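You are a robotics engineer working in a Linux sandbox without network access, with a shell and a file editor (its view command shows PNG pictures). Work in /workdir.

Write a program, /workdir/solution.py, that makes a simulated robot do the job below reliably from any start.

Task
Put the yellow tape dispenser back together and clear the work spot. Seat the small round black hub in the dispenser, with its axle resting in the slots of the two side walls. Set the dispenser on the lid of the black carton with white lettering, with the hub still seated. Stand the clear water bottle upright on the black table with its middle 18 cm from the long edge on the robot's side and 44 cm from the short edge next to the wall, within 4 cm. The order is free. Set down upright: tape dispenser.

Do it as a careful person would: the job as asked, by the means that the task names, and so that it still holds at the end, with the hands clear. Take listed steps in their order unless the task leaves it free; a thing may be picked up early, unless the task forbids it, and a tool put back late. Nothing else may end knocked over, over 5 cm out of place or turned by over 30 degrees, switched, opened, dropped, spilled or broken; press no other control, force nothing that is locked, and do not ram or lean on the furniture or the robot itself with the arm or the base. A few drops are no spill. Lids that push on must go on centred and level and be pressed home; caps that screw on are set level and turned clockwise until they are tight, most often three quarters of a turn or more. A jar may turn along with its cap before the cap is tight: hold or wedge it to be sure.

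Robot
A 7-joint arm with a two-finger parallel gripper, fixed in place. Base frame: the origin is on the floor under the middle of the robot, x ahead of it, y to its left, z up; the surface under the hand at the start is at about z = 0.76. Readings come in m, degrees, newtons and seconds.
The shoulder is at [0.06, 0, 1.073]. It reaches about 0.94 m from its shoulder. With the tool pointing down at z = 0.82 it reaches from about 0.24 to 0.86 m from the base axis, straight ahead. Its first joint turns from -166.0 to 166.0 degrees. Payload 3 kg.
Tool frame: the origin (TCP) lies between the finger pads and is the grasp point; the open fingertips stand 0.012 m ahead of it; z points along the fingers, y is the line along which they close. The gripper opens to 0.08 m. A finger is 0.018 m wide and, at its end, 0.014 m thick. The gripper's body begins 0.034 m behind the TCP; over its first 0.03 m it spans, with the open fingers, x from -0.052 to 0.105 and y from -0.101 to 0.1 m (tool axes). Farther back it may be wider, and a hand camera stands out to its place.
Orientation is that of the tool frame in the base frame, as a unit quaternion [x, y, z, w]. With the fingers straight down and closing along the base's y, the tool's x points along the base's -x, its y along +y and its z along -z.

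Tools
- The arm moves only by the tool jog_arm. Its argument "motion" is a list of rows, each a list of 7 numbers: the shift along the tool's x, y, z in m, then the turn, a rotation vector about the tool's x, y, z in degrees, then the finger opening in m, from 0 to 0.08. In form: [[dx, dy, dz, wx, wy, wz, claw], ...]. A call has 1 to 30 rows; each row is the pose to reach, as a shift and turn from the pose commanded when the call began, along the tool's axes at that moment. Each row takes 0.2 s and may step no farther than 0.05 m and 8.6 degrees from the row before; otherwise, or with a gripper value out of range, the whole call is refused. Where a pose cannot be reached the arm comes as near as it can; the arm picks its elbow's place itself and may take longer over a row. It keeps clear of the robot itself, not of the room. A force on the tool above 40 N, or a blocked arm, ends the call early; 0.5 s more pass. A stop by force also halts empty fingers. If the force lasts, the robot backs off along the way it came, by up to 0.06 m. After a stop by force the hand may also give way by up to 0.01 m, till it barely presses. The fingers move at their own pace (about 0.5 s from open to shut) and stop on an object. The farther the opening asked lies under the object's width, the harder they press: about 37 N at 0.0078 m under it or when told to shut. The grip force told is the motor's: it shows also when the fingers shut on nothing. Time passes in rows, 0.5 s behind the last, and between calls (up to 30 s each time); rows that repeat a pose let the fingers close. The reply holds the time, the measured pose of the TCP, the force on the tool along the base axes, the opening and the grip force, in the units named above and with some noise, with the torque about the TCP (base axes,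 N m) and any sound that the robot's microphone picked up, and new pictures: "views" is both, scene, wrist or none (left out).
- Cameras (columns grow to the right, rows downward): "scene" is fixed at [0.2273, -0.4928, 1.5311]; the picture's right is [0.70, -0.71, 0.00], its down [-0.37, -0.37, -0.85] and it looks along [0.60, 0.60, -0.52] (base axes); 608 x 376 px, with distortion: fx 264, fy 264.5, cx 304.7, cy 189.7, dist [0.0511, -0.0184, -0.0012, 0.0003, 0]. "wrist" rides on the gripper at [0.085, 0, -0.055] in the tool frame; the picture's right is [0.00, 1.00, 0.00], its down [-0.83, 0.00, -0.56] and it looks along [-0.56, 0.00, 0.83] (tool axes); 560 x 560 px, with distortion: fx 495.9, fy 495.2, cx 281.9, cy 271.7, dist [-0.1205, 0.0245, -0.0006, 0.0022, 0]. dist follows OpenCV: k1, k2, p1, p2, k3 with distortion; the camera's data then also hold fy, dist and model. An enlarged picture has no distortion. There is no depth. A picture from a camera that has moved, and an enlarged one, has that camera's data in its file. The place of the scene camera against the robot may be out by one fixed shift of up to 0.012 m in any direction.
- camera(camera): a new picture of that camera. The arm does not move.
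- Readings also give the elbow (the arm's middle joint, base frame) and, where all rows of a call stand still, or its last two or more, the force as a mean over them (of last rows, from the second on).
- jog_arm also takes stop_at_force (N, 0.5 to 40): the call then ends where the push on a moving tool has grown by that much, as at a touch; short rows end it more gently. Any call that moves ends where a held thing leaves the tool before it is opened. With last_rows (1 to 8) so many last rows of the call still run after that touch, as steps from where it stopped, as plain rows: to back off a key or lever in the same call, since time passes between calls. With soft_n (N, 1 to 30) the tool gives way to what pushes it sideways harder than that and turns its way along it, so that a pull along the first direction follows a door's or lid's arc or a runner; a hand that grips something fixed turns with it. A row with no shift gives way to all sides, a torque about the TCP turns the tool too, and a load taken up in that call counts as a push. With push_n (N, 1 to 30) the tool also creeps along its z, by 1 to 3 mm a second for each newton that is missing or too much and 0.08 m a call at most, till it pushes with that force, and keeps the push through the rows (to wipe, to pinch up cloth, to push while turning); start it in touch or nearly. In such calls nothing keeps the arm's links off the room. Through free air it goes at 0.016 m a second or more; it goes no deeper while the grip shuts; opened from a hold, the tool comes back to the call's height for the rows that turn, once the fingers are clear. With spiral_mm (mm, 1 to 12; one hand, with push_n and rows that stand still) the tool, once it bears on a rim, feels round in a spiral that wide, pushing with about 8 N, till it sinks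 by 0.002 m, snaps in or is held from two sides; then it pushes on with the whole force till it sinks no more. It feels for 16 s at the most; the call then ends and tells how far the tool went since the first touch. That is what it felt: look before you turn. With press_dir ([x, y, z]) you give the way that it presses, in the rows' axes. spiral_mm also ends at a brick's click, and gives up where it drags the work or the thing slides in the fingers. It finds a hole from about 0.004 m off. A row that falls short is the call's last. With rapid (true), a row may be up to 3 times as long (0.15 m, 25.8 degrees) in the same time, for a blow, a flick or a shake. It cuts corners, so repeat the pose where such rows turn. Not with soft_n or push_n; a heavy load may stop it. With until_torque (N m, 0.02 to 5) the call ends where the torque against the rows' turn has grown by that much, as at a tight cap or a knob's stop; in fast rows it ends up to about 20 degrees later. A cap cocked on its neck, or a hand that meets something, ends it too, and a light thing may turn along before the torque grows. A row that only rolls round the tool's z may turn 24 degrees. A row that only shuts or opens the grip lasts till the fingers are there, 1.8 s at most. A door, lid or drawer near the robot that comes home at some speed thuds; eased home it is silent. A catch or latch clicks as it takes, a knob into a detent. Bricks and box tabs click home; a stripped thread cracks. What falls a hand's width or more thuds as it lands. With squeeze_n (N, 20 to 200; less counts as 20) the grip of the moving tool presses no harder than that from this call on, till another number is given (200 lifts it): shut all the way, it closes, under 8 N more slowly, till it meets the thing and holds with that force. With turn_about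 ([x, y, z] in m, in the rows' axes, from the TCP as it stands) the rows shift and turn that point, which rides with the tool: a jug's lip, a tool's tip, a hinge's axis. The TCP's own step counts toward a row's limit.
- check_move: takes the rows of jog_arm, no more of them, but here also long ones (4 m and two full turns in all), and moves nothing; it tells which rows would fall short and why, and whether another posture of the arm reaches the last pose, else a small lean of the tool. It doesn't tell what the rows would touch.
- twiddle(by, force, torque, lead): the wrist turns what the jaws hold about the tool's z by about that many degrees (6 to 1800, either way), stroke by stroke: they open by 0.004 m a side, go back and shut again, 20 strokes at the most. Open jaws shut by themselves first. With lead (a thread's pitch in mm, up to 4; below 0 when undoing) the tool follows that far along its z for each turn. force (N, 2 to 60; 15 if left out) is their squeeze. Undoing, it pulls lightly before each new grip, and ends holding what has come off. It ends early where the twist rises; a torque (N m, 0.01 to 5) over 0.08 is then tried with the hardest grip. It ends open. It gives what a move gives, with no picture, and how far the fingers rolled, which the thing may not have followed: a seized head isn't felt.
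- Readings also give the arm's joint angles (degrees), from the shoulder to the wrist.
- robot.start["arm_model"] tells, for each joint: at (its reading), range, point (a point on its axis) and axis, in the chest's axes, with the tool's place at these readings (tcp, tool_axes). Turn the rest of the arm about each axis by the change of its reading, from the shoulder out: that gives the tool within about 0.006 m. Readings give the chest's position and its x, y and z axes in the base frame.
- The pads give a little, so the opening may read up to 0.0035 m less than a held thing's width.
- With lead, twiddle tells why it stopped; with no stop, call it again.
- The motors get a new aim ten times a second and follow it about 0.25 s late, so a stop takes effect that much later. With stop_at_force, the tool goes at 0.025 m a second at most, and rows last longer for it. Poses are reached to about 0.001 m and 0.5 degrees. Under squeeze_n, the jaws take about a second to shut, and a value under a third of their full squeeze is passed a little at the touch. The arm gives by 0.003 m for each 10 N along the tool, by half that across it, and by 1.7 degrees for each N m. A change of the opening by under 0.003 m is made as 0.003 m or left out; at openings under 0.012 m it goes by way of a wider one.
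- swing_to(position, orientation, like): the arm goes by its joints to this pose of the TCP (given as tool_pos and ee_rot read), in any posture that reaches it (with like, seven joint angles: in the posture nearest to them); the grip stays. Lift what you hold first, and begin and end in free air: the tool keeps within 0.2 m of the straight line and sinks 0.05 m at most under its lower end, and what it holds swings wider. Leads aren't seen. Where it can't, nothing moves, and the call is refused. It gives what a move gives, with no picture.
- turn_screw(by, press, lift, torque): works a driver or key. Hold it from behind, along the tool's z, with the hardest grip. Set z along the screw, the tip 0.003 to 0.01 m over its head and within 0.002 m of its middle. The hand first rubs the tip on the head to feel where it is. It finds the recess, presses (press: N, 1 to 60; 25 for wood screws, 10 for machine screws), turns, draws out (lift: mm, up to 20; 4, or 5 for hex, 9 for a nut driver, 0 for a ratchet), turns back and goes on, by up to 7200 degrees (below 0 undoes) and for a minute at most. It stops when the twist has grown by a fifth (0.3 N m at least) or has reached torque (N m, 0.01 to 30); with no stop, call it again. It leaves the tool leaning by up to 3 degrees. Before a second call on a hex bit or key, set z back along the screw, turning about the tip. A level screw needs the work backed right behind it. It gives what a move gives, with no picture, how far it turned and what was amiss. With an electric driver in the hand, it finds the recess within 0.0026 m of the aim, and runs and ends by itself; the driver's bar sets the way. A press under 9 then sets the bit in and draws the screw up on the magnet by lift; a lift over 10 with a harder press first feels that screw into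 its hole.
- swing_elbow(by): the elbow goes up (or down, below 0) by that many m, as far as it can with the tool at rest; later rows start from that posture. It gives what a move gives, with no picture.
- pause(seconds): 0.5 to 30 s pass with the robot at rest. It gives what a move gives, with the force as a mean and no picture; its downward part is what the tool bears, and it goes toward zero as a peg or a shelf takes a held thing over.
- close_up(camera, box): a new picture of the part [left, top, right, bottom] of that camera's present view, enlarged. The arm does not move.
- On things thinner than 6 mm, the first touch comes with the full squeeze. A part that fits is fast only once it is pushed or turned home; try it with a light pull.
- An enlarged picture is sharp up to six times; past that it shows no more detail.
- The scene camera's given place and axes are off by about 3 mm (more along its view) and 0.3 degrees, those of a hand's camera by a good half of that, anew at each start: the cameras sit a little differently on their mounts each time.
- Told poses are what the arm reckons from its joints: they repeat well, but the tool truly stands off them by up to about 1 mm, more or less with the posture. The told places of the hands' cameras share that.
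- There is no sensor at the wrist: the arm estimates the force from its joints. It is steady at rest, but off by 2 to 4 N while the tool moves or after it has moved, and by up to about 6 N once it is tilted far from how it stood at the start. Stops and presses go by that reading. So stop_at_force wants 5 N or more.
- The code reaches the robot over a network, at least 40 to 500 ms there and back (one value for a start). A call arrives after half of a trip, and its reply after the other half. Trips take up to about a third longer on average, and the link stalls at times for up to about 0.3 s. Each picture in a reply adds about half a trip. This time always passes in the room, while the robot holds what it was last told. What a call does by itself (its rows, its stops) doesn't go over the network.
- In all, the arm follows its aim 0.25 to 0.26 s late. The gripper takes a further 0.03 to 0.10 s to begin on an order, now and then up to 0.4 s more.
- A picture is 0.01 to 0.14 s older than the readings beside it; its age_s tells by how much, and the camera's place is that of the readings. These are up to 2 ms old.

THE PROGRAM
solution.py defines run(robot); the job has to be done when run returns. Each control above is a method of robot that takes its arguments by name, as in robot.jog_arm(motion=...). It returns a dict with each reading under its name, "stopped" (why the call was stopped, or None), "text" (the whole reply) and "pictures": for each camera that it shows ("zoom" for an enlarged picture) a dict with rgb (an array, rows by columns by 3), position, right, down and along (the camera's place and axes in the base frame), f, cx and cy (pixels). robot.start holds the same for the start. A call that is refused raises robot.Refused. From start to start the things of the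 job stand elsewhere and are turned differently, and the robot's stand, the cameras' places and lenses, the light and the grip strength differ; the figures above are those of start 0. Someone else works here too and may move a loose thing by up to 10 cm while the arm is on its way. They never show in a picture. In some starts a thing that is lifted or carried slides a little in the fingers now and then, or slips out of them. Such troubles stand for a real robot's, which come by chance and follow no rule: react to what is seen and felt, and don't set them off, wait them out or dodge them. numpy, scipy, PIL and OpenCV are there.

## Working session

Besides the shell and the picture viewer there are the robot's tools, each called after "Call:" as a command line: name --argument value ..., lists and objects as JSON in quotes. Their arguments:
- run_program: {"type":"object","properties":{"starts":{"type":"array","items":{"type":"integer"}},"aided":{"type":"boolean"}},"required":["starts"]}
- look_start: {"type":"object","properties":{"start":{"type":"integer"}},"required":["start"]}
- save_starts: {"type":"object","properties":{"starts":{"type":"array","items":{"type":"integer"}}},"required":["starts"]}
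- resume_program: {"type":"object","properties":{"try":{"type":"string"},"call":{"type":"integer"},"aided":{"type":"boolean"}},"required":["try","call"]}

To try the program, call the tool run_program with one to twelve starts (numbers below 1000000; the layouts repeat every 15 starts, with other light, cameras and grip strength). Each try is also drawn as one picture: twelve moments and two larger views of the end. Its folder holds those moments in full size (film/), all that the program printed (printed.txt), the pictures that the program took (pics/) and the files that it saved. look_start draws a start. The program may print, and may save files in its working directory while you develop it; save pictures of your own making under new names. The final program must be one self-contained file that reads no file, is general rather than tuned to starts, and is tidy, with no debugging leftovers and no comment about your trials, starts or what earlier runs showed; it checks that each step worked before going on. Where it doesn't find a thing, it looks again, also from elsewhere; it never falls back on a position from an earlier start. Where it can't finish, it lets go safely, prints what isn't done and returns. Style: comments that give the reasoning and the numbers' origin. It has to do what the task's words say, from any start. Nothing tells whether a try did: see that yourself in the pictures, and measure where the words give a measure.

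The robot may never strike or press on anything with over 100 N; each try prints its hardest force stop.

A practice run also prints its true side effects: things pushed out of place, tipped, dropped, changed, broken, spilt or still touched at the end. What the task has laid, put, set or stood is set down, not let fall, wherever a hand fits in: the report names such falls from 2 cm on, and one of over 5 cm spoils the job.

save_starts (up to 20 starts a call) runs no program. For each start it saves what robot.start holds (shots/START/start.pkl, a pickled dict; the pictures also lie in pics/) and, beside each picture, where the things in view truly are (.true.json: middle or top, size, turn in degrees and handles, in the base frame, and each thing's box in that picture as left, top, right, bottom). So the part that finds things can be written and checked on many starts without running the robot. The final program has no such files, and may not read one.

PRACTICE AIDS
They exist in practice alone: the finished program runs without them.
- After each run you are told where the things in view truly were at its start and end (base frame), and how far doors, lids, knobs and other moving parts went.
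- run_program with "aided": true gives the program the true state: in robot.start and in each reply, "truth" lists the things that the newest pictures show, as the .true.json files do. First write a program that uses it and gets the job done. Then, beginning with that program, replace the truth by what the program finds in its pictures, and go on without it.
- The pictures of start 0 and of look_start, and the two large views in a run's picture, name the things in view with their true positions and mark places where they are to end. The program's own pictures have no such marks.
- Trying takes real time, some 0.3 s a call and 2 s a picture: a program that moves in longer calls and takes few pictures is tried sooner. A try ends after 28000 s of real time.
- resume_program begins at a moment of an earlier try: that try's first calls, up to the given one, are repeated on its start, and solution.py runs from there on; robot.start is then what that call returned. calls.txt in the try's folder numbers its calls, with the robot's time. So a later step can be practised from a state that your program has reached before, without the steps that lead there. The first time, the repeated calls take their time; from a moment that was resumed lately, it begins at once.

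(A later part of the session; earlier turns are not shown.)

```bash
cd /workdir && cat src/20_vision.py
```

```text
# ---------------------------------------------------------------- pictures

# The colour measures are ratios or wide margins, so the light's cast does not matter.
CHANNELS = {
    "light": lambda r, g, b: (r + g + b) / 3,
    "grey": lambda r, g, b: np.log((r + g + b) / 3 + 8),
    "yellow": lambda r, g, b: np.clip(np.minimum(r, g) - 1.2 * b, 0, None),
    "pure yellow": lambda r, g, b: (np.minimum(r / 0.8, g / 0.6) - 2 * b) / (np.maximum(r / 0.8, g / 0.6) + 25),
    "purple": lambda r, g, b: np.log((np.minimum(r, b) + 8) / (g + 8)),
    "red": lambda r, g, b: np.log((r + 8) / (np.maximum(g, b) + 8)),
    "bluish": lambda r, g, b: np.log((b + 8) / ((r + g) / 2 + 8)),
    "coloured": lambda r, g, b: np.log((np.max([r, g, b], 0) + 8) / (np.min([r, g, b], 0) + 8)),
}
# Corners of a finger, from its pad outward and from the tip back to the gripper's body.
FINGER = MM * np.array([(x, y, z) for x in (-12, 12) for y, z in ((-1, 14), (17, 14), (-1, -34), (34, -34))])


class Picture:
    """A picture of the hand camera, with the parts that the fingers cover marked as hidden."""

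    def __init__(self, data, tool, gap, mount_error):
        self.rgb = np.asarray(data["rgb"], np.float32)
        self.tool = tool
        self.camera = Pose(data["position"], np.c_[data["right"], data["down"], data["along"]])
        self.f = data["f"]
        self.lens = np.array([[self.f, 0, data["cx"]], [0, data.get("fy", self.f), data["cy"]], [0, 0, 1]])
        self.distortion = np.array(data.get("dist", np.zeros(5)), float)
        self.channels = {}
        self.correct(mount_error)
        self.hidden = np.pad(np.zeros(np.subtract(self.rgb.shape[:2], 4), np.uint8), 2, constant_values=1)
        for side in (1, -1):
            self.paint(self.hidden, tool((FINGER + gap / 2 * Y) * [1, side, 1]))

    def correct(self, mount_error):
        """Moves the camera by a twist given in the tool's axes."""
        self.camera = self.camera.twisted((mount_error.reshape(2, 3) @ self.tool.axes.T).ravel())
        self.eye = self.camera.at

    def channel(self, name, blur=0.8):
        if (name, blur) not in self.channels:
            self.channels[name, blur] = CHANNELS[name](*cv2.split(cv2.GaussianBlur(self.rgb, (0, 0), blur)))
        return self.channels[name, blur]

    def pixels(self, points):
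        local = self.camera.local(points)
        # The lens model holds only near the field of view; points beyond are kept outside the picture.
        x, y = np.moveaxis(np.clip(local[..., :2] / np.maximum(local[..., 2:], 1e-4), -0.9, 0.9), -1, 0)
        k1, k2, p1, p2, k3 = self.distortion
        r = x * x + y * y
        radial = 1 + r * (k1 + r * (k2 + r * k3))
        bent = np.stack([x * radial + 2 * p1 * x * y + p2 * (r + 2 * x * x),
                         y * radial + 2 * p2 * x * y + p1 * (r + 2 * y * y)], -1)
        return bent * np.diag(self.lens)[:2] + self.lens[:2, 2]

    def rays(self, pixels):
        flat = cv2.undistortPoints(np.reshape(pixels, (-1, 1, 2)).astype(float), self.lens, self.distortion)
        return unit(np.insert(flat.reshape(np.shape(pixels)), 2, 1, -1) @ self.camera.axes.T)

    def on_plane(self, pixels, height):
        rays = self.rays(pixels)
        return self.eye + rays * (height - self.eye[2]) / np.minimum(rays[..., 2:], -0.05)

    def sample(self, image, points):
        """The image's values at these points in the room, and whether they are in view."""
        where = np.moveaxis(self.pixels(points)[..., ::-1], -1, 0)
        return map_coordinates(image, where, order=1), map_coordinates(self.hidden, where, order=0, cval=1) == 0

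    def paint(self, mask, corners):
        """Fills the outline of a convex body into a mask of any resolution."""
        pixels = self.pixels(corners) * len(mask) / len(self.rgb)
        cv2.fillConvexPoly(mask, cv2.convexHull((16 * pixels).astype(np.int32)), 1, shift=4)

    def blobs(self, mask, least):
        """Pixel lists of a mask's connected parts, the largest first."""
        _, labels, stats, _ = cv2.connectedComponentsWithStats((mask & (self.hidden == 0)).astype(np.uint8))
        areas = stats[1:, cv2.CC_STAT_AREA]
        return [np.argwhere(labels == k + 1)[:, ::-1] for k in np.argsort(-areas)[:25] if areas[k] >= least]

    def edges(self, model, points, normals, reach):
        """For each model point: the way along its normal to the strongest edge within reach,
        whether there is such an edge, and whether the point is in view."""
        steps = np.linspace(-1, 1, 25)[:, None] * (reach + 2.5 * self.pixel_size(points))
        profile, seen = self.sample(self.channel(model.channel), points + steps[..., None] * normals)
        slope = signed(profile[:-4] - profile[4:], model.falls) / (profile.mean(0) + 8)
        peak, each = slope.argmax(0), np.arange(len(points))
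        inner = np.clip(peak, 1, len(slope) - 2)
        before, at, after = (slope[inner + k, each] for k in (-1, 0, 1))
        fraction = 0.5 * (before - after) / np.minimum(before - 2 * at + after, -1e-6)
        way = steps[inner + 2, each] + np.clip(fraction, -1, 1) * (steps[1] - steps[0])
        seen = seen.all(0)
        return way, seen & (peak == inner) & (at > model.contrast), seen

    def pixel_size(self, points):
        return np.linalg.norm(points - self.eye, axis=-1) / self.f


def signed(drop, falls):
    """An edge's strength, given whether its channel is to fall (1), rise (-1) or do either (0)."""
    return np.where(falls == 0, np.abs(drop), falls * drop)


def outline(model, pose, picture):
    points, normals = model.edges(pose.local(picture.eye))
    return pose(points), normals @ pose.axes.T


def slack(xy=0.0, z=0.0, tilt=0.0, yaw=0.0):
    """How far a fit may stray from its first guess (metres and degrees, one sigma, base axes)."""
    return np.r_[xy, xy, z, np.radians([tilt, tilt, yaw])] + 1e-6


def fit(model, guess, pictures, loose, reaches, mount_loose=slack()):
    """Draws the model's outline onto the edges in the pictures (Gauss-Newton, with a search that
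    narrows through the reaches, in mm). Gives the pose, the share of the outline in view that lies
    on an edge, and the error of the camera's mount, as far as that was left loose."""
    pose, mount = guess, np.zeros(6)
    stiffness = 1 / np.r_[loose, mount_loose] ** 2
    for reach in reaches:
        normal_matrix, pull = np.diag(stiffness), -stiffness * np.r_[guess.twist_to(pose), mount]
        hits = in_view = 0
        for picture in pictures:
            points, normals = outline(model, pose, picture)
            way, found, seen = picture.edges(model, points, normals, reach * MM)
            noise = 0.3 * MM + picture.pixel_size(points)
            weight = found / (noise ** 2 + (way * noise / (noise + reach * MM / 4)) ** 2 * 4)
            rows = np.c_[normals, np.cross(points - pose.at, normals), -normals @ picture.tool.axes,
                         -np.cross(points - picture.eye, normals) @ picture.tool.axes]
            normal_matrix += rows.T @ (rows * weight[:, None])
            pull += rows.T @ (weight * way)
            hits, in_view = hits + (found & (np.abs(way) < 1.3 * noise)).sum(), in_view + seen.sum()
        step = np.linalg.solve(normal_matrix, pull)
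        pose, mount = pose.twisted(step[:6]), mount + step[6:]
        for picture in pictures:
            picture.correct(step[6:])
    return pose, hits / max(in_view, 30), mount


def line_edges(corners, eye, spacing):
    """Points along straight edges (pairs of corners), with their normals across the line of sight."""
    counts = np.maximum(1, np.linalg.norm(corners[:, 1] - corners[:, 0], axis=1) // spacing).astype(int)
    share = np.concatenate([(np.arange(n) + 0.5) / n for n in counts])[:, None]
    start, end = np.repeat(corners, counts, 0).swapaxes(0, 1)
    return start + share * (end - start), unit(np.cross(start - eye, end - eye))


# ---------------------------------------------------------------- the dispenser

def mirrored(points):
    return MM * np.array([(u, side * v, z) for u, v, z in points for side in (1, -1)])


class Dispenser:
    """Frame: origin under the middle of the base, x toward the cutter, z up. The shape was
    measured from outlines in many views: convex parts, each the hull of balls of 3 mm radius."""
    channel, falls, contrast = "yellow", 1, 0.2
    ROUNDING = 3 * MM
    WALL = MM * np.array([(u, side, z) for u, v, z in (
        (-95.3, 23.5, 57.8), (-88.5, 29.2, 69.4), (-81.6, 28.6, 75.6), (-69.4, 26.3, 81.7),
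        (-54.9, 24.8, 84.1), (-35.7, 25.0, 82.2), (-14.8, 24.7, 79.0), (4.7, 24.9, 74.5),
        (25.6, 26.3, 67.8), (-86.9, 32.1, 56.9)) for side in (v, 18)])
    PARTS = [
        WALL, WALL * [1, -1, 1],
        mirrored([(-103.7, 27.2, 5.7), (-96.6, 35.2, 5.1), (-91.6, 37.9, 5.4), (96.7, 37.9, 5.2),
                  (100.9, 35.5, 5.0)]),                                                      # foot
        mirrored([(-100.8, 25.0, 8.7), (-94.0, 31.9, 8.0), (-87.8, 34.5, 7.9), (97.4, 36.9, 8.7),
                  (100.1, 35.9, 7.6), (98.7, 28.3, 48.0), (-94.7, 25.5, 59.4), (-88.0, 31.4, 59.5),
                  (56.8, 28.4, 56.4), (25.3, 25.7, 67.8)]),                                  # body
        mirrored([(65.1, 27.4, 57.4), (96.0, 27.6, 50.3), (82.3, 16.7, 96.6), (93.9, 17.2, 93.9)]),
        mirrored([(83.8, 18.7, 95.6), (98.6, 19.3, 95.9), (86.0, 19.5, 102.1), (98.4, 19.4, 102.0)]),
    ]
    FOOT = mirrored([(-104, 41, 0), (104, 41, 0)])
    MIDDLE = 45 * MM * Z
    SEAT = MM * np.array([-33.4, 0, 72.5])      # middle of the hub with its axle down in the slots

    @classmethod
    def edges(cls, eye):
        sight = axes_from(cls.MIDDLE - eye, np.array([0.3, 0.5, 0.8]))
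        sides = []
        for part in cls.PARTS:
            seen = (part - eye) @ sight
            hull = cv2.convexHull(np.float32(seen[:, :2] / seen[:, 2:]), clockwise=True, returnPoints=False)
            sides.append(line_edges(part[np.c_[hull, np.roll(hull, -1)]], eye, 3 * MM))
        points, normals = (np.vstack(column) for column in zip(*sides))
        # A point is on the outline of the whole if it lies inside no part's cone of sight.
        outer = np.all([((points - eye) @ faces.T).max(1) > -1e-6 for _, faces in sides], 0)
        return (points + cls.ROUNDING * normals)[outer], normals[outer]


def match_dispenser(picture, blob, resting):
    """Tries each resting pose on a yellow blob, sliding it until the centroids meet.
    Gives the poses with the overlap of their outlines, the best first."""
    shrink = 4
    in_view = picture.hidden[::shrink, ::shrink] == 0
    target = np.zeros(picture.hidden.shape, np.uint8)
    target[blob[:, 1], blob[:, 0]] = 1
    cv2.drawContours(target, cv2.findContours(target, cv2.RETR_EXTERNAL, cv2.CHAIN_APPROX_SIMPLE)[0], -1, 1, -1)
    target = (target[::shrink, ::shrink] > 0) & in_view
    matches = []
    for pose in resting:
        middle = pose(Dispenser.MIDDLE)
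        aim = picture.on_plane(shrink * np.argwhere(target).mean(0)[::-1], middle[2])
        for _ in range(4):
            pose = pose.shifted(aim - middle)
            drawn = np.zeros(target.shape, np.uint8)
            for part in Dispenser.PARTS:
                picture.paint(drawn, pose(part))
            drawn = (drawn > 0) & in_view
            if not drawn.any():
                break
            middle = picture.on_plane(shrink * np.argwhere(drawn).mean(0)[::-1], middle[2])
        matches.append(((drawn & target).sum() / (drawn | target).sum(), pose))
    return sorted(matches, key=lambda match: -match[0])


def spot_dispenser(pictures, heights):
    """The dispenser's pose on a surface at one of these heights, or None."""
    resting = [Pose(height * Z, turn(Z, yaw)) for height in heights for yaw in range(0, 360, 15)]
    blobs = [(picture, blob) for picture in pictures
             for blob in picture.blobs(picture.channel("pure yellow") > 0.3, 1200)[:2]]
    best, best_share = None, 0.55
    for picture, blob in sorted(blobs, key=lambda pair: -len(pair[1]))[:3]:
        for overlap, guess in match_dispenser(picture, blob, resting)[:5]:
            if overlap > 0.6:
                pose, share, _ = fit(Dispenser, guess, [picture], slack(xy=0.03, z=MM, yaw=20), (14, 10, 6, 4, 2, 2))
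                if share > best_share:
                    best, best_share = pose, share
    return best


# ---------------------------------------------------------------- the hub

class Hub:
    """Frame: origin in the middle, z along the axle. Both faces show the same circles."""
    channel, contrast = "light", 0.03
    RADIUS = 37.5 * MM
    # Rim, inner ring, boss and axle end: radius, height, and whether the picture gets darker (1) or
    # lighter (-1) outward or may do either (0). Without that, one circle passes for its neighbour.
    CIRCLES = np.array([(36.9, 13.45, 0), (32.95, 13.45, -1), (22.1, 9.45, 1), (19.95, 9.45, -1),
                        (7.1, 15.05, 0), (2.85, 21.5, 0)])
    COUNTS = (72, 72, 48, 48, 24, 12)
    SPOKES = np.vstack([ring(count) for count in COUNTS])
    falls = np.repeat(CIRCLES[:, 2], COUNTS)
    BODY = np.vstack([ring(24) * 40 * MM + side * 15 * MM * Z for side in (1, -1)])
    # Lying, it rests on one end of the axle and on the rim.
    LYING_HEIGHT, LYING_TILT = 21.2 * MM, 12.8

    @classmethod
    def edges(cls, eye):
        radius, height = MM * np.repeat(cls.CIRCLES[:, :2], cls.COUNTS, 0).T
        side = np.sign(eye[2])
        points = radius[:, None] * cls.SPOKES + side * height[:, None] * Z
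        return points, side * unit(np.cross(np.cross(Z, cls.SPOKES), eye - points))


def match_hub(pictures, guesses, shifts, loose):
    """The circles lie too close together for a fit to find them from afar, so each guess is first
    tried at each shift; the best few are then fitted. Gives the pose and its share of edges."""
    tried = []
    for guess in guesses:
        score = 0
        for picture in pictures:
            points, normals = (column[::2] for column in outline(Hub, guess, picture))
            grey = picture.channel("grey", max(0.8, round(0.6 * MM / picture.pixel_size(guess.at), 1)))
            (inner, seen_in), (outer, seen_out) = (picture.sample(grey, points + shifts[:, None] + way * normals)
                                                   for way in (-0.8 * MM, 0.8 * MM))
            score = score + (np.clip(signed(inner - outer, Hub.falls[::2]), -0.2, 0.2) * seen_in * seen_out).sum(1)
        tried.append((score.max(), guess.shifted(shifts[score.argmax()])))
    tried.sort(key=lambda pair: -pair[0])
    return max((fit(Hub, guess, pictures, loose, (1.5, 1.2, 0.8, 0.6))[:2] for _, guess in tried[:3]),
               key=lambda pair: pair[1])


def dark_discs(pictures, middle, span):
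    """Places on the table, within span of the middle, that are darker over the hub's width than
    all round it; the darkest first."""
    cell = 3 * MM
    ground = grid(*(np.arange(m - span, m + span, cell) for m in middle[:2]), [TABLE_Z + 0.028])[:, :, 0]
    disc = cv2.getStructuringElement(cv2.MORPH_ELLIPSE, (21, 21)).astype(np.float32)
    around = np.round(ring(8)[:, :2] * 0.055 / cell).astype(int)
    total, count = np.zeros((2, *ground.shape[:2]))
    for picture in pictures:
        grey, seen = picture.sample(picture.channel("grey"), ground)
        colour = picture.sample(picture.channel("coloured"), ground)[0]
        inside, tint, whole = (cv2.filter2D(np.float32(image), -1, disc / disc.sum()) for image in (grey, colour, seen))
        smooth = cv2.blur(np.where(seen, grey, inside), (5, 5))
        # The second darkest side counts, as the hub's shadow or a neighbour may darken one.
        darker = np.sort([np.roll(smooth, step, (0, 1)) for step in around], 0)[1] - inside
        total += np.where(whole > 0.97, np.minimum(darker, 0.6) * (tint < 0.3), 0)
        count += whole > 0.97
    score = np.float32(total / (count + 0.3))
    peaks = (score == cv2.dilate(score, disc.astype(np.uint8))) & (score > 0.08)
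    return ground[peaks][np.argsort(-score[peaks])]


def spot_lying_hub(picture, place):
    """The pose of a hub that lies at about this place in a close picture, or None."""
    at = np.r_[place[:2], TABLE_Z + Hub.LYING_HEIGHT]
    guesses = [Pose(at, turn(heading(a), Hub.LYING_TILT)) for a in range(0, 360, 30)]
    shifts = MM * grid(np.arange(-15, 16, 1.5), np.arange(-15, 16, 1.5), [0]).reshape(-1, 3)
    pose, share = match_hub([picture], guesses, shifts, slack(xy=0.01, z=0.3 * MM, tilt=5))
    return pose if share > 0.6 else None


# ---------------------------------------------------------------- the carton

def rectangle(x0, x1, y0, y1):
    corners = MM * np.array([(x0, y0, 0), (x1, y0, 0), (x1, y1, 0), (x0, y1, 0)])
    return np.stack([corners, np.roll(corners, -1, 0)], 1)


class Lid:
    """Frame: origin in the middle of the carton's lid, x from the lettering to the printed cake.
    The lid is black but for the lettering, the cake's two tiers and a white strip along one edge."""
    channel, falls, contrast = "light", 0, 0.08
    HALF = np.array([0.145, 0.1375])
    CAKE_MIDDLE, CAKE_AREA = 56 * MM * X, 8900 * MM ** 2
    LINES = np.vstack([rectangle(-145, 145, -137.5, 137.5), rectangle(-145, 145, -137.5, -118)[2:3],
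                       rectangle(35, 93, -55, 55)[::2], rectangle(0, 35, -36, 36)[[0, 2, 3]],
                       rectangle(93, 99, -77, 77)[1:2]])
    BRIGHT = [MM * grid(x, y, [0]).reshape(-1, 3) for x, y in (
        ((10, 25), (-25, 0, 25)), ((45, 65, 85), (-45, 0, 45)), (range(-120, 121, 40), (-128,)))]
    DARK = [MM * grid(x, y, [0]).reshape(-1, 3) for x, y in (
        ((-15, 15), (-90, -55, 55, 90)), ((50, 75, 120), (-95, 95)), (range(-120, 121, 40), (-106, 112)))]

    @classmethod
    def edges(cls, eye):
        return line_edges(cls.LINES, eye, 6 * MM)


def spot_lid(pictures):
    """Takes each bright blob for the cake: its size then tells the height, and the rest of the
    print, tried at each heading, tells whether it is. Gives the lid's pose, or None."""
    best, best_share = None, 0.55
    for picture in pictures:
        for level in (120, 170):
            bright = np.float32(picture.channel("grey") > np.log(level + 8))
            solid = cv2.morphologyEx(bright, cv2.MORPH_OPEN, np.ones((7, 7))) > 0
            for blob in picture.blobs(solid, 1000):
                shape = picture.on_plane(cv2.convexHull(blob.astype(np.int32))[:, 0], picture.eye[2] - 1)
                moments = cv2.moments(np.float32(shape[:, :2]))
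                drop = np.sqrt(Lid.CAKE_AREA / max(moments["m00"], 1e-6))
                below = np.r_[np.array([moments["m10"], moments["m01"]]) / max(moments["m00"], 1e-6) - picture.eye[:2], -1]
                cake = picture.eye + drop * below
                if not TABLE_Z < cake[2] < TABLE_Z + 0.45:
                    continue
                guesses = [Pose(cake, turn(Z, a)) @ Pose(-Lid.CAKE_MIDDLE) for a in range(0, 360, 6)]
                agree = []
                for patches, value in ((Lid.BRIGHT, 1), (Lid.DARK, 0)):
                    for patch in patches:
                        got, seen = picture.sample(bright, np.array([guess(patch) for guess in guesses]))
                        agree.append(np.where(seen, np.abs(got - value) < 0.5, 0.5).mean(1))
                agree = np.mean(agree, 0)
                if agree.max() > 0.75:
                    pose, share, _ = fit(Lid, guesses[agree.argmax()], [picture], slack(xy=0.03, z=0.03, yaw=8),
                                         (12, 10, 8, 5, 3, 2, 2))
                    if share > best_share:
                        best, best_share = pose, share
    return best


# ---------------------------------------------------------------- bottle, bucket and table

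BOTTLE_RADIUS, CAP_HEIGHT, CAP_WIDTH = 0.031, 0.231, 0.031    # the height is that of the cap's middle
BUCKET_RADIUS, BUCKET_RIM, BUCKET_TOP = 0.145, TABLE_Z + 0.265, TABLE_Z + 0.30


def cap_sightings(picture):
    """Where each round purple blob would be if it were the bottle's cap, judged by its size."""
    places = []
    for blob in picture.blobs(picture.channel("purple") > 0.17, 150):
        hull = cv2.convexHull(blob.astype(np.int32))
        rays = picture.rays(hull[:, 0])
        sight = axes_from(picture.rays(blob.mean(0)), X + Y)
        shape = np.float32(rays @ sight[:, :2] / (rays @ sight[:, 2:]))
        _, widths, _ = cv2.minAreaRect(shape)
        cut_off = cv2.dilate(picture.hidden, np.ones((3, 3)))[blob[:, 1], blob[:, 0]].any()
        if not cut_off and len(blob) > 0.85 * cv2.contourArea(hull) and max(widths) < 1.5 * min(widths):
            places.append(picture.eye + sight[:, 2] * CAP_WIDTH / np.sqrt(widths[0] * widths[1]))
    return places


def spot_caps(pictures, height):
    """Places at this height where a blob has the cap's size; the best fitting first."""
    found = []
    for picture in pictures:
        for place in cap_sightings(picture):
            scale = (height - picture.eye[2]) / (place[2] - picture.eye[2])
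            if abs(scale - 1) < 0.18:
                found.append((abs(scale - 1), picture.eye + scale * (place - picture.eye)))
    return [place for _, place in sorted(found, key=lambda pair: pair[0])]


def triangulate_cap(pictures, guess):
    """The point where the lines of sight to the cap near the guess meet, or None if they don't."""
    across = []
    for picture in pictures:
        places = [place for place in cap_sightings(picture) if np.linalg.norm(place - guess) < 0.06]
        if not places:
            return None
        ray = unit(min(places, key=lambda place: np.linalg.norm(place - guess)) - picture.eye)
        across.append(np.eye(3) - np.outer(ray, ray))
    point = np.linalg.solve(sum(across), sum(a @ picture.eye for a, picture in zip(across, pictures)))
    misses = [np.linalg.norm(a @ (point - picture.eye)) for a, picture in zip(across, pictures)]
    return point if max(misses) < 4 * MM else None


CELL = 4 * MM
GROUND = grid(np.arange(-0.3, 1.2, CELL), np.arange(-1.1, 1.1, CELL), [TABLE_Z])[:, :, 0]


def steps_in(pictures, name, height, least):
    """Lays one channel of the pictures onto a level plane. Gives the points where it steps by more
    than least from cell to cell, and the way in which it rises. Edges at other heights fall
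    apart between the pictures, edges at this height add up."""
    points, rises = [], []
    for picture in pictures:
        values, seen = picture.sample(picture.channel(name), GROUND + (height - TABLE_Z) * Z)
        slope = np.stack(np.gradient(np.where(seen, values, np.nan)), -1)
        steep = np.linalg.norm(slope, axis=-1) > least
        points.append(GROUND[steep][:, :2])
        rises.append(unit(slope[steep]))
    return np.vstack(points), np.vstack(rises)


def spot_bucket(pictures):
    """The middle of the red bucket: the point that its rim's edges face from a radius away."""
    points, rises = steps_in(pictures, "red", BUCKET_RIM, 0.3)
    bins = [np.r_[line, np.inf] - CELL / 2 for line in (GROUND[:, 0, 0], GROUND[0, :, 1])]
    votes = cv2.GaussianBlur(np.histogram2d(*(points + BUCKET_RADIUS * rises).T, bins)[0], (0, 0), 3)
    return GROUND[np.unravel_index(votes.argmax(), votes.shape)] if votes.max() > 1.5 else None


def spot_near_edge(pictures):
    """The table is a shade bluer than floor and walls. Of all pairs of lines a table's width apart,
    its long edges are the one where that shade sets in and ends. Gives a frame on the near edge,
    with x across the table."""
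    points, rises = steps_in(pictures, "bluish", TABLE_Z, 0.02)
    best, width = (0, None), round(TABLE_WIDTH / CELL)
    for degrees in np.arange(-90, 90, 0.4):
        across = heading(degrees)[:2]
        along = rises @ across
        votes = np.bincount(np.clip(points @ across / CELL + 0.5, 0, 400).astype(int),
                            np.sign(along) * (np.abs(along) > 0.9), 401)
        votes = np.convolve(votes, (0.5, 1, 0.5), "same")
        score = votes[25:150] - np.convolve(votes, (1, 1, 1), "same")[25 + width:150 + width] / 3
        if score.max() > best[0]:
            best = score.max(), Pose(TABLE_Z * Z + (25 + score.argmax()) * CELL * heading(degrees), turn(Z, degrees))
    return best[1] if best[0] > 300 else None


def spot_wall_end(pictures, edge):
    """Follows a band just inside the near edge to where the dark table gives way to the bright,
    warm wall. Gives the y of that end in the edge's frame, or None."""
    ys = np.arange(-1.2, 1.2, 2 * MM)
    band = edge(grid(np.arange(0.01, 0.07, 0.005), ys, [0])[:, :, 0])
    best = (3, None)
    for side in (1, -1):
        votes = 0
        for picture in pictures:
            (inner, seen_in), (outer, seen_out) = (
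                picture.sample(picture.channel("bluish"), band + way * side * 6 * MM * edge.y) for way in (-1, 1))
            dark, bright = (picture.sample(picture.channel("grey"), band + way * side * 6 * MM * edge.y)[0]
                            for way in (-1, 1))
            plain = picture.sample(picture.channel("red"), band + side * 6 * MM * edge.y)[0] < 0.35
            votes = votes + (seen_in & seen_out & plain & (inner - outer > 0.1) & (bright - dark > 0.15)).sum(0)
        votes = np.convolve(votes * (side * ys > 0), np.ones(5) / 5, "same")
        if votes.max() > best[0]:
            best = votes.max(), ys[votes > 0.9 * votes.max()].mean()
    return best[1]


def bare_ground(pictures):
    """For each cell of GROUND, how far it is to anything that lies on the table. A cell is bare if
    some picture shows it grey and even; things hide other cells from each side, but always their own."""
    bare = np.zeros(GROUND.shape[:2], bool)
    for picture in pictures:
        grey = picture.channel("grey")
        even = np.abs(grey - np.log(cv2.medianBlur(np.uint8(picture.rgb.mean(2)), 21) + 8.0)) < 0.25
        plain = even & (picture.channel("coloured") < 0.35) & (grey < np.log(190))
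        value, seen = picture.sample(cv2.erode(np.float32(plain), np.ones((5, 5))), GROUND)
        bare |= seen & (value > 0.5)
    return cv2.distanceTransform(bare.astype(np.uint8), cv2.DIST_L2, 5) * CELL
```

```bash
cd /workdir && cat src/30_arm.py
```

```text
# ---------------------------------------------------------------- the arm's reach and room

# Links and joint ranges, from robot.start["arm_model"]. The joints turn about z, y, z, y, z, y, z.
SHOULDER = np.array([0.06, 0, 1.073])
UPPER_ARM, FOREARM, HAND = np.array([[0.0825, 0, 0.316], [-0.0825, 0, 0.384], [-0.088, 0, 0.207]])
LOWEST, HIGHEST = np.array([[-164, -99, -164, 6, -164, -33, -209], [164, 99, 164, 174, 164, 179, 119]])
LONGEST_SPAN = 0.714    # shoulder to wrist, 5 mm short of the straight arm
FOLDED = np.array([-20, 0, 95, 0, 117])     # joints 2 to 6 with the hand high above the table
CAMERA = Pose([0.085, 0, -0.055], axes_from(np.array([-0.564, 0, 0.826]), Y))
OPEN = 0.08
# Balls (x, y, z, radius) that cover fingers, body, camera and flange, in the tool frame.
HAND_BALLS = MM * np.array(
    [(0, y, 0, 13) for y in (-47, 47)] + [(0, y, -22, 15) for y in (-54, 54)]
    + [(0, y, -64, 34) for y in (-74, -37, 0, 37, 74)] + [(0, y, -92, 36) for y in (-60, 60)]
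    + [(-40, 0, -58, 26), (90, 0, -62, 30), (0, 0, -125, 55), (0, 0, -175, 58), (0, 0, -225, 62)])
NO_LOAD = np.zeros((0, 4))


def joint_turns(axis, degrees):
    cos, sin = np.cos(np.radians(degrees)), np.sin(np.radians(degrees))
    i, j = (axis + 1) % 3, (axis + 2) % 3
    turns = np.zeros(np.shape(degrees) + (3, 3))
    turns[..., axis, axis], turns[..., i, i], turns[..., j, j] = 1, cos, cos
    turns[..., j, i], turns[..., i, j] = sin, -sin
    return turns


def forward(joints):
    """Elbow, wrist, tool point and tool axes for one set of joint angles or many."""
    j1, j2, j3, j4, j5, j6, j7 = np.transpose(joints)
    upper = joint_turns(2, j1) @ joint_turns(1, j2) @ joint_turns(2, j3)
    fore = upper @ joint_turns(1, j4)
    hand = fore @ joint_turns(2, j5) @ joint_turns(1, j6)
    elbow = SHOULDER + upper @ UPPER_ARM
    wrist = elbow + fore @ FOREARM
    return elbow, wrist, wrist + hand @ HAND, hand @ joint_turns(2, j7)


def postures(tool):
    """All sets of joint angles that give this tool pose. With the last joint chosen, the wrist's
    place is fixed; its distance gives the elbow's angle, and the rest follows in closed form."""
    j7 = np.arange(LOWEST[6] + 5, HIGHEST[6] - 4, 1.5)
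    hand = tool.axes @ joint_turns(2, -j7)
    to_wrist = tool.at - hand @ HAND - SHOULDER
    span = np.linalg.norm(to_wrist, axis=1)
    a, b = np.linalg.norm(UPPER_ARM), np.linalg.norm(FOREARM)
    j4 = np.degrees(np.arccos(np.clip((span ** 2 - a * a - b * b) / (2 * a * b), -1, 1))
                    + np.arctan2(UPPER_ARM[0], UPPER_ARM[2]) - np.arctan2(FOREARM[0], FOREARM[2]))
    in_fore = joint_turns(1, -j4) @ UPPER_ARM + FOREARM
    in_hand = np.einsum("nji,nj->ni", hand, to_wrist)
    sine = -in_hand[:, 1] / in_fore[:, 0]
    possible = (span < LONGEST_SPAN) & (span > 0.22) & (np.abs(sine) < 1)
    j7, j4, hand, in_fore, in_hand, sine = (v[possible] for v in (j7, j4, hand, in_fore, in_hand, sine))
    found = []
    for j5 in (np.arcsin(sine), np.copysign(np.pi, sine) - np.arcsin(sine)):
        j6 = np.arctan2(in_fore[:, 0] * np.cos(j5), in_fore[:, 2]) - np.arctan2(in_hand[:, 0], in_hand[:, 2])
        j5, j6 = np.degrees(j5), (np.degrees(j6) + 90) % 360 - 90
        upper = hand @ joint_turns(1, -j6) @ joint_turns(2, -j5) @ joint_turns(1, -j4)
        for side in (1, -1):
            shoulder = np.degrees([np.arctan2(side * upper[:, 1, 2], side * upper[:, 0, 2]),
                                   side * np.arccos(np.clip(upper[:, 2, 2], -1, 1)),
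                                   np.arctan2(side * upper[:, 2, 1], -side * upper[:, 2, 0])])
            found.append(np.c_[shoulder.T, j4, j5, j6, j7])
    found = np.vstack(found)
    # Leaning far back, the upper arm would meet the camera pole on the stand.
    return found[((found > LOWEST + 4) & (found < HIGHEST - 4)).all(1) & (found[:, 1] > -50)]


def strain(joints):
    """How awkward postures are: twisted, near a joint's stop, stretched or with the wrist folded over."""
    room = np.minimum(joints - LOWEST, HIGHEST - joints)
    return ((joints[:, 2] / 60) ** 2 + (joints[:, 4] / 90) ** 2 + (np.clip(20 - room, 0, None) ** 2).sum(1) / 200
            + (np.clip(55 - joints[:, 3], 0, None) / 18) ** 2 + np.clip(15 - joints[:, 5], 0, None) / 15)


class Room:
    """What the arm keeps clear of: upright blocks with rounded corners, by name."""

    def __init__(self):
        self.blocks = {}
        self.put("table", Pose(TABLE_Z * Z), half=(9, 9))

    def put(self, name, top, half=(0, 0), radius=0.0):
        self.blocks[name] = top, np.array(half), radius

    def distance(self, points, skip=()):
        least = np.full(points.shape[:-1], np.inf)
        for name, (top, half, radius) in self.blocks.items():
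            if name not in skip:
                local = top.local(points)
                out = np.abs(local[..., :2]) - half
                side = np.linalg.norm(np.maximum(out, 0), axis=-1) + np.minimum(out.max(-1), 0) - radius
                least = np.minimum(least, np.hypot(np.maximum(side, 0), np.maximum(local[..., 2], 0))
                                   + np.minimum(np.maximum(side, local[..., 2]), 0))
        return least

    def clearance(self, joints, skip=(), load=NO_LOAD):
        """The least gap between the room and the arm with its load, for each posture."""
        elbow, wrist, tool, axes = forward(np.atleast_2d(joints))
        balls = np.vstack([HAND_BALLS, load])
        hand = tool[:, None] + balls[:, :3] @ axes.swapaxes(1, 2)
        forearm = elbow[:, None] + np.linspace(0, 1, 6)[:, None] * (wrist - elbow)[:, None]
        return np.minimum((self.distance(hand, skip) - balls[:, 3]).min(1),
                          (self.distance(forearm, skip) - (0.10, 0.10, 0.085, 0.085, 0.09, 0.085)).min(1))

    def reach(self, tool, skip=(), load=NO_LOAD, near=None):
        """The easiest clear posture for a tool pose and its cost; (None, inf) if there is none."""
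        joints = postures(tool)
        cost = strain(joints) + (0 if near is None else (((joints - near) / 25) ** 2).sum(1))
        best = np.argsort(cost)[:60]
        gap = self.clearance(joints[best], skip, load)
        cost = np.where(gap > 0, cost[best] + np.clip(0.025 - gap, 0, None) * 60, np.inf)
        if not np.isfinite(cost).any():
            return None, np.inf
        return joints[best[cost.argmin()]], cost.min()

    def follow(self, path, skip=(), load=NO_LOAD, joints=None):
        """The worst cost along a path of tool poses that the arm takes without changing posture."""
        worst = 0
        for tool in path:
            before = joints
            joints, cost = self.reach(tool, skip, load, before)
            if joints is None or (before is not None and np.abs(joints - before).max() > 40):
                return np.inf
            worst = max(worst, strain(joints[None])[0])
        return worst


def between(start, end, metres, degrees):
    """Poses on the straight way to the end, no farther apart than this."""
    twist = start.twist_to(end)
    count = int(np.ceil(max(np.linalg.norm(twist[:3]) / metres, np.degrees(np.linalg.norm(twist[3:])) / degrees, 1)))
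    return [start.twisted(twist * k / count) for k in range(1, count + 1)]


def view_of(target, azimuth, tilt, distance):
    """The tool pose that makes the camera look at the target, tilted so far from straight down."""
    sight = np.sin(np.radians(tilt)) * heading(azimuth) - np.cos(np.radians(tilt)) * Z
    return Pose(target - distance * sight, axes_from(sight, heading(azimuth + 90))) @ CAMERA.inverse()


class Arm:
    """The robot's calls, in terms of poses in the base frame."""

    def __init__(self, robot, room):
        self.robot, self.room = robot, room
        self.opening, self.mount_error = OPEN, np.zeros(6)
        self.load, self.load_width = NO_LOAD, None
        self.note(robot.start)

    def note(self, reply):
        self.tool = Pose(reply["tool_pos"], Rotation.from_quat(reply["ee_rot"]).as_matrix())
        self.joints, self.gap = np.array(reply["joint angles"], float), reply["finger_gap"]
        self.force = np.array(reply["ft_force"], float)
        if self.load_width and self.gap < 0.6 * self.load_width:
            self.load, self.load_width = NO_LOAD, None
            raise Setback("what was held has slipped out of the fingers")
        return reply

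    def rest(self):
        """The arm trails its aim, and creeps the last millimetre only after a call has ended."""
        self.note(self.robot.pause(seconds=0.5))

    def look(self):
        """A picture at rest, with the readings of the same moment."""
        reply = self.note(self.robot.jog_arm(motion=[[0, 0, 0, 0, 0, 0, float(self.opening)]], views="wrist"))
        return Picture(reply["pictures"]["wrist"], self.tool, self.gap, self.mount_error)

    def jog(self, poses, openings=None, **options):
        """One row for each pose; tells whether the motion was stopped."""
        openings = [self.opening] * len(poses) if openings is None else openings
        for first in range(0, len(poses), 30):
            rows = []
            for pose, self.opening in zip(poses[first:first + 30], openings[first:]):
                step = self.tool.inverse() @ pose
                rows.append([*step.at.tolist(), *Rotation.from_matrix(step.axes).as_rotvec(degrees=True).tolist(),
                             float(self.opening)])
            if self.note(self.robot.jog_arm(motion=rows, **options))["stopped"]:
                return True
        return False

    def glide(self, *poses, step=0.025):
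        """Straight through the poses, in free air."""
        path = [pose for start, end in zip((self.tool, *poses), poses) for pose in between(start, end, step, 7)]
        if self.jog(path) or not self.tool.near(poses[-1], 0.012, 4):
            self.rest()
            raise Setback("the arm did not get where it was sent")

    def settle(self, pose):
        self.glide(pose)
        for _ in range(3):
            self.rest()
            if self.tool.near(pose, 0.4 * MM, 0.4):
                break
            self.jog([pose])

    def feel(self, pose, force, step=4 * MM):
        """Slowly toward the pose; tells whether something was touched on the way."""
        touched = self.jog(between(self.tool, pose, step, 2), stop_at_force=force)
        self.rest()
        return touched

    def spread(self, opening):
        self.load, self.load_width = NO_LOAD, None
        self.jog([self.tool] * 3, [opening] * 3)

    def clasp(self, squeeze, narrowest, widest):
        """Shuts the fingers, and checks by the gap that they hold what they were meant to."""
        self.jog([self.tool] * 6, [0] * 6, squeeze_n=squeeze)
        self.rest()
        if not narrowest < self.gap < widest:
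            raise Setback(f"the fingers closed to {self.gap / MM:.0f} mm")
        self.load_width = self.gap

    def swing(self, joints):
        """In short legs, so that the robot's own path stays the one that was checked."""
        start = self.joints
        legs = int(np.ceil(np.abs((joints - start) / (50, 35, 50, 40, 70, 50, 110)).max()))
        for leg in range(1, legs + 1):
            aim = start + (joints - start) * leg / legs
            _, _, at, axes = forward(aim)
            try:
                stopped = self.note(self.robot.swing_to(
                    position=at.tolist(), orientation=Rotation.from_matrix(axes).as_quat().tolist(),
                    like=aim.tolist()))["stopped"]
            except self.robot.Refused as refusal:
                raise Setback(f"a swing was refused: {refusal}") from None
            if stopped:
                raise Setback(f"a swing was stopped: {stopped}")

    def travel(self, tool, joints=None):
        """By the joints to a tool pose, folding the arm on the way as far as the room asks for."""
        if joints is None:
            joints, _ = self.room.reach(tool, load=self.load)
        if joints is None:
            raise Setback("no clear posture reaches the pose")
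        ends = np.array([self.joints, joints])
        folded = np.c_[ends[:, 0], [FOLDED] * 2, ends[:, 6]]
        wanted = min(0.03, *self.room.clearance(ends, load=self.load) - 3 * MM)
        routes = []
        for shares in sorted(grid(*[(0, 0.3, 0.6, 1)] * 2).reshape(-1, 2), key=sum):
            route = [ends[0], *(ends + shares[:, None] * (folded - ends)), ends[1]]
            samples = np.vstack([np.linspace(a, b, 25) for a, b in zip(route, route[1:])])
            routes.append((self.room.clearance(samples, load=self.load).min(), route))
            if routes[-1][0] >= wanted:
                break
        gap, route = max(routes, key=lambda pair: pair[0])
        if gap < min(wanted, 0):
            raise Setback("no clear way leads to the pose")
        for before, aim in zip(route, route[1:]):
            if np.abs(aim - before).max() > 0.5:
                self.swing(aim)

    def view(self, target, distance, azimuth=None, tilt=25):
        """A picture of the target from as near to the wished place as the arm comes easily."""
        azimuth = bearing(target - SHOULDER) if azimuth is None else azimuth
        best = (np.inf, None, None)
        changes = [(abs(a) / 15 + abs(t) / 10 + (d - 1) * 8, a, t, d)
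                   for a in (0, 20, -20, 45, -45, 75, -75) for t in (0, 12, 24, -12) for d in (1, 1.2, 1.5, 2)]
        for change, a, t, d in sorted(changes):
            if change < best[0]:
                tool = view_of(target, azimuth + a, tilt + t, distance * d)
                joints, cost = self.room.reach(tool, load=self.load)
                if cost + change < best[0]:
                    best = cost + change, tool, joints
        if best[1] is None:
            raise Setback("the camera can't be brought to look there")
        self.travel(*best[1:])
        return self.look()
```

```bash
cd /workdir && sed -n 1,300p src/40_job.py
```

```text
# ---------------------------------------------------------------- grips and carries

def width_grip(lean, roll):
    """The tool in the dispenser's frame, across both walls over its centre of weight, the camera
    over the hub's end. The gripper's body clears walls and cutter from -20 to 28 degrees of lean."""
    return Pose(63 * MM * Z, turn(X, roll) @ turn(Y, lean) @ axes_from(-Z, -X))


def wall_grip(side, lean, camera):
    """The tool in the dispenser's frame, pinching one wall of the empty well."""
    return Pose(MM * np.array([-3, 22 * side, 72]), turn(Y, lean) @ axes_from(-Z, camera * X))


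def tipped(side, degrees):
    """The dispenser's pose in its own frame after tipping about one long edge of its foot."""
    edge = Pose(41 * MM * side * Y)
    return edge @ Pose(np.zeros(3), turn(X, -side * degrees)) @ edge.inverse()


# The hub is taken across its diameter, 58 degrees off its axle: steep enough to clear the table
# when it lies, and upright enough to clear the walls when it is seated. This is the hub in the tool.
HUB_IN_HAND = Pose(6 * MM * Z, axes_from(turn(Y, 180 - 58) @ Z, Y))
HUB_BALL = MM * np.array([(0, 0, 6, 44)])


def insertion(dispenser, side, held=HUB_IN_HAND):
    """The tool pose that puts the held hub on its seat, with the hand on that side of the dispenser."""
    axle = side * dispenser.y
    seated = Pose(dispenser(Dispenser.SEAT), axes_from(axle, np.cross(axle, Z)))
    return seated @ Pose(held.at, axes_from(held.z, Y)).inverse()


def backed(tool, distance):
    return tool.shifted(-distance * tool.z)


def balls_in_hand(grip, balls):
    return np.c_[grip.local(balls[:, :3]), balls[:, 3]]


DISPENSER_BALLS = MM * np.array([(u, 0, 42, 50) for u in (-65, -20, 20, 65)])
BOTTLE_BALLS = MM * np.array([(0, 0, z, 38) for z in (34, 80, 125, 170)])


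def carry_paths(start, goal, height):
    """Ways for an upright thing from above start to above goal at this height: straight or bowed,
    turning the short or the long way round, the plainest first."""
    short = (bearing(goal.x) - bearing(start.x) + 180) % 360 - 180
    way = (goal.at - start.at) * [1, 1, 0]
    for bow in (0, 0.07, -0.07, 0.14, -0.14):
        for yaw in (short, short - np.copysign(360, short)):
            shares = np.linspace(0, 1, 2 + int(max(np.linalg.norm(way) / 0.06, abs(yaw) / 15)))
            yield [Pose(np.r_[start.at[:2], height] + share * way
                        + bow * np.sin(np.pi * share) * np.cross(Z, unit(way)),
                        turn(Z, bearing(start.x) + share * yaw)) for share in shares]


def margin_on(lid, dispenser):
    """How far the dispenser's foot stays inside the lid's edges."""
    return (Lid.HALF - np.abs(lid.local(dispenser(Dispenser.FOOT))[:, :2])).min()


# ---------------------------------------------------------------- the job

class Job:
    def __init__(self, robot):
        self.room = Room()
        self.arm = Arm(robot, self.room)
        self.overview = []
        self.edge = self.bottle_goal = self.lid = self.bare = None
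        self.dispenser = self.hub = self.bottle = None      # as last seen
        self.calibrated = self.hub_tried = False
        self.put_back = None        # returns what the hand holds to where it came from
        self.done = set()

    # ------------------------------------------------------------ looking

    def sweep(self, tilt, spot=lambda pictures: None, turned=0):
        """Pictures from high up, round the robot, until spot finds something in them."""
        azimuths = np.arange(-70, 71, 35) + turned
        pictures = []
        for azimuth in azimuths if self.arm.joints[0] < 0 else azimuths[::-1]:
            eye = np.r_[SHOULDER[:2], 1.43] + 0.29 * heading(azimuth)
            self.arm.travel(view_of(eye, azimuth, tilt, 0))
            pictures.append(self.arm.look())
            found = spot(pictures[-1:])
            if found is not None:
                return found
        self.overview = pictures if tilt < 30 else self.overview

    def search(self, what, spot, tilts=(22, 45)):
        """Looks all round, then again from in between."""
        for turned in (0, -17):
            for tilt in tilts:
                found = self.sweep(tilt, spot, turned)
                if found is not None:
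                    return found
        raise Setback(f"{what} is not to be seen")

    def survey(self):
        """Finds the table's edges, the wall, the bucket and the carton, and roughly the loose things."""
        for turned in (0, -17):
            self.sweep(22, turned=turned)
            self.edge = spot_near_edge(self.overview)
            end = self.edge and spot_wall_end(self.overview, self.edge)
            if end:
                break
        else:
            raise Setback("the table's edges are not to be seen")
        side = np.sign(end)
        self.room.put("wall", self.edge @ Pose([0, end + side * 1.05, 3]), half=(9, 1))
        bucket = spot_bucket(self.overview)
        if bucket is not None:
            self.room.put("bucket", Pose(np.r_[bucket[:2], BUCKET_RIM + 0.015]), radius=BUCKET_RADIUS + 0.005)
            self.room.put("knob", Pose(np.r_[bucket[:2], BUCKET_TOP]), radius=0.03)
        # The bucket hides most of the short edge, so its corner is measured from above.
        corner = self.arm.view(self.edge([0, end - side * 0.06, 0]), 0.65, bearing(side * self.edge.y), 15)
        end = spot_wall_end([corner], self.edge) or end
        self.bottle_goal = self.edge([BOTTLE_GOAL[0], end - side * BOTTLE_GOAL[1], 0])
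        self.bare = bare_ground(self.overview)
        self.keep_dispenser(spot_dispenser(self.overview, [TABLE_Z]))
        for cap in spot_caps(self.overview, TABLE_Z + CAP_HEIGHT)[:1]:
            self.keep_bottle(cap)
        self.find_lid()

    def keep_dispenser(self, pose):
        self.dispenser = pose
        if pose is not None:
            self.room.put("dispenser", pose.shifted(0.11 * Z), half=(0.106, 0.041))
        return pose

    def keep_hub(self, pose):
        self.hub = pose
        self.room.put("hub", Pose(pose.at + 0.03 * Z), radius=0.04)
        return pose

    def keep_bottle(self, cap):
        self.bottle = cap
        self.room.put("bottle", Pose(cap + 0.008 * Z), radius=BOTTLE_RADIUS)
        return cap

    def find_lid(self):
        for _ in range(2):
            rough = self.lid or self.search("the carton", spot_lid, (45, 22))
            self.room.put("carton", rough, half=Lid.HALF)
            self.lid = spot_lid([self.arm.view(rough.at, 0.45, tilt=45)])
            if self.lid:
                self.room.put("carton", self.lid, half=Lid.HALF)
                return self.lid
        raise Setback("the carton's lid is not recognised")

    def surfaces(self):
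        return [TABLE_Z, self.lid.at[2]]

    def find_dispenser(self):
        for _ in range(2):
            rough = self.dispenser or self.search("the dispenser", lambda new: spot_dispenser(new, self.surfaces()))
            self.keep_dispenser(rough)
            picture = self.arm.view(rough(Dispenser.MIDDLE), 0.36, tilt=30)
            if self.keep_dispenser(spot_dispenser([picture], self.surfaces())):
                return self.dispenser
        raise Setback("the dispenser is not recognised")

    def on_table(self, points, margin):
        across = self.edge.local(points)[..., 0]
        return (across > margin) & (across < TABLE_WIDTH - margin)

    def find_hub(self):
        """Looks closely where the hub was, then at the dark discs on the table."""
        def places():
            if self.hub is not None:
                yield self.hub.at
            for turned in (None, 0, -17):
                if turned is not None:
                    self.sweep(22, turned=turned)
                discs = dark_discs(self.overview, SHOULDER + 0.3 * self.edge.x, 0.85)
                yield from discs[self.on_table(discs, 0.02) & (np.linalg.norm(discs - SHOULDER, axis=1) < 0.97)][:3]

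        for place in places():
            picture = self.arm.view(place, 0.3, tilt=15)
            for disc in dark_discs([picture], place, 0.2)[:3]:
                hub = spot_lying_hub(picture, disc)
                if hub:
                    return self.keep_hub(hub)
        raise Setback("the hub is not to be seen")

    def calibrate(self):
        """The camera sits a few millimetres off its told place, more than the hub's play in the
        fingers or in the slots. Seen from four sides, the hub's sharp circles tell by how much."""
        hub = self.find_hub()
        outward = bearing(hub.at - SHOULDER)
        pictures = [self.arm.view(hub.at, distance, outward + azimuth, tilt)
                    for azimuth, tilt, distance in ((-60, 35, 0.2), (20, 10, 0.18), (100, 35, 0.24), (175, 20, 0.18))]
        singles = [spot_lying_hub(picture, hub.at) for picture in pictures]
        if not all(singles):
            raise Setback("the hub is no longer where it was")
        # The single fits differ by the mount's error; solving for it first brings all circles within reach.
        rows = np.vstack([np.c_[np.eye(3), -picture.tool.axes] for picture in pictures])
        first = np.linalg.lstsq(np.vstack([rows, 0.1 * np.eye(6)[3:]]),
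                                np.r_[np.ravel([single.at for single in singles]), np.zeros(3)], rcond=None)[0]
        for picture in pictures:
            picture.correct(np.r_[first[3:], 0, 0, 0])
        guess = Pose(np.r_[first[:2], TABLE_Z + Hub.LYING_HEIGHT], singles[0].axes)
        hub, share, mount = fit(Hub, guess, pictures, slack(xy=5 * MM, z=0.05 * MM, tilt=3),
                                (2, 1.5, 1.5, 1, 1, 0.6, 0.6), slack(3 * MM, 3 * MM, 0.2, 0.2))
        mount[:3] += first[3:]
        if share < 0.7 or np.linalg.norm(mount[:3]) > 9 * MM:
            raise Setback("the views of the hub don't agree")
        self.arm.mount_error = self.arm.mount_error + mount
        self.calibrated = True
        self.keep_hub(hub)

    def hub_is_seated(self):
        """Looks at the hub's face over a wall: its circles must lie round the seat."""
        outward = bearing(self.dispenser.at - SHOULDER)
        sides = sorted((self.dispenser.y, -self.dispenser.y), key=lambda side: -side @ heading(outward))
        for side in sides:
            picture = self.arm.view(self.dispenser(Dispenser.SEAT), 0.3, bearing(side + 0.7 * heading(outward)), 50)
            dispenser, share, _ = fit(Dispenser, self.dispenser, [picture], slack(xy=0.01, z=MM, yaw=5), (6, 4, 2, 1))
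            if share < 0.5:
                raise Setback("the dispenser is no longer where it was")
            picture.hidden[picture.channel("pure yellow") > 0.3] = 1
            seated = Pose(dispenser(Dispenser.SEAT), axes_from(dispenser.y, Z))
            shifts = MM * grid(*[(-2, -1, 0, 1, 2)] * 3).reshape(-1, 3)
            hub, share = match_hub([picture], [seated], shifts, slack(MM, MM, 1.5, 1.5))
            if share > 0.6 and hub.near(seated, 4 * MM, 5):
                return True
        return False

    # ------------------------------------------------------------ moving the dispenser

    def approach(self, name, grip, refit, opening=OPEN):
        """Brings the open hand to the grip on a thing, measuring its pose again on the way in.
        grip gives the tool's pose for the thing's, refit the thing's pose in a picture, or None."""
        pose = getattr(self, name)
        self.arm.spread(opening)
        self.arm.travel(backed(grip(pose), 0.09))
        for distance in (0.09, 0.045):
            self.arm.glide(backed(grip(pose), distance))
            pose = refit(self.arm.look(), pose)
            if pose is None:
                raise Setback(f"the {name} is no longer where it was")
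        self.arm.settle(backed(grip(pose), 0.04))
        if self.arm.feel(grip(pose), 10) and not self.arm.tool.near(grip(pose), 4 * MM, 3):
            raise Setback(f"the fingers touched something on their way to the {name}")
        return pose

    def refit_dispenser(self, picture, pose):
        found, share, _ = fit(Dispenser, pose, [picture], slack(xy=4 * MM, z=0.3 * MM, yaw=2), (8, 5, 3, 2, 1))
        return found if share > 0.5 and found.near(pose, 0.012, 5) else None

    def plan_carry(self, name, start, goal, grip, balls, height, joints):
        """The first path that the arm can follow with the thing clear of the room, or None."""
        for path in carry_paths(start, goal, height):
            tools = [pose @ grip for pose in path]
            if self.room.follow(tools, [name], balls_in_hand(grip, balls), joints) < 6:
                return tools

    def set_down(self, tool, force, opening):
        """Lowers what is held until its weight is taken over, lets go and backs away."""
        self.arm.glide(tool.shifted(0.02 * Z))
        self.arm.rest()
        touched = self.arm.feel(tool.shifted(-0.015 * Z), force, 3 * MM)
        if not touched or self.arm.tool.at[2] > tool.at[2] + 0.012:
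            raise Setback("the load did not come to rest at the height where it should")
        self.release(opening)

    def release(self, opening):
        self.put_back = None
        self.arm.spread(opening)
        self.arm.glide(backed(self.arm.tool, 0.03), step=0.01)
        self.arm.glide(backed(self.arm.tool, 0.06))

    def insertion_side(self, dispenser):
        """The side from which the hub is best put in, and the cost of that."""
        return min((max(self.room.reach(insertion(dispenser, side).shifted(shift), ["dispenser", "hub"])[1]
                        for shift in (0 * Z, 0.08 * Z, 0.13 * Z + 0.12 * side * dispenser.y)), side)
                   for side in (1, -1))[::-1]

    def is_workable(self, dispenser):
        """Whether the hub can be put in here with ease, and the whole then be picked up."""
        return (dispenser.at[2] < TABLE_Z + 0.01 and self.insertion_side(dispenser)[1] < 2.5
                and self.room.reach(dispenser @ width_grip(28, 0), ["dispenser"])[1] < 2.5)

    def work_spots(self):
        """Bare places at middle reach for the dispenser, its cutter toward the robot; the best first."""
        spots = []
        for radius, azimuth, yaw in grid(np.arange(0.46, 0.67, 0.04), np.arange(-90, 91, 4), (0, -20, 20)).reshape(-1, 3):
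            pose = Pose(np.r_[SHOULDER[:2], TABLE_Z] + radius * heading(azimuth), turn(Z, azimuth + 180 + yaw))
            spine = pose(np.outer((-0.065, -0.02, 0.02, 0.065), X))
            bare = map_coordinates(self.bare, (spine - GROUND[0, 0]).T[:2] / CELL, order=1).min()
            room = self.room.distance(spine + 0.02 * Z, ["dispenser", "table"]).min()
            if self.on_table(spine, 0.08).all() and room > 0.11 and bare > 0.02:
                spots.append((60 * max(0.075 - bare, 0) + 10 * max(0.17 - room, 0) + 8 * abs(radius - 0.56)
                              + abs(yaw) / 60 + np.linalg.norm(pose.at - self.dispenser.at), pose))
        return [pose for _, pose in sorted(spots, key=lambda pair: pair[0])]

    def grips_for_empty(self):
        """Ways to take the empty dispenser, the easiest first, as (grip, wall side, tipping angle).
```

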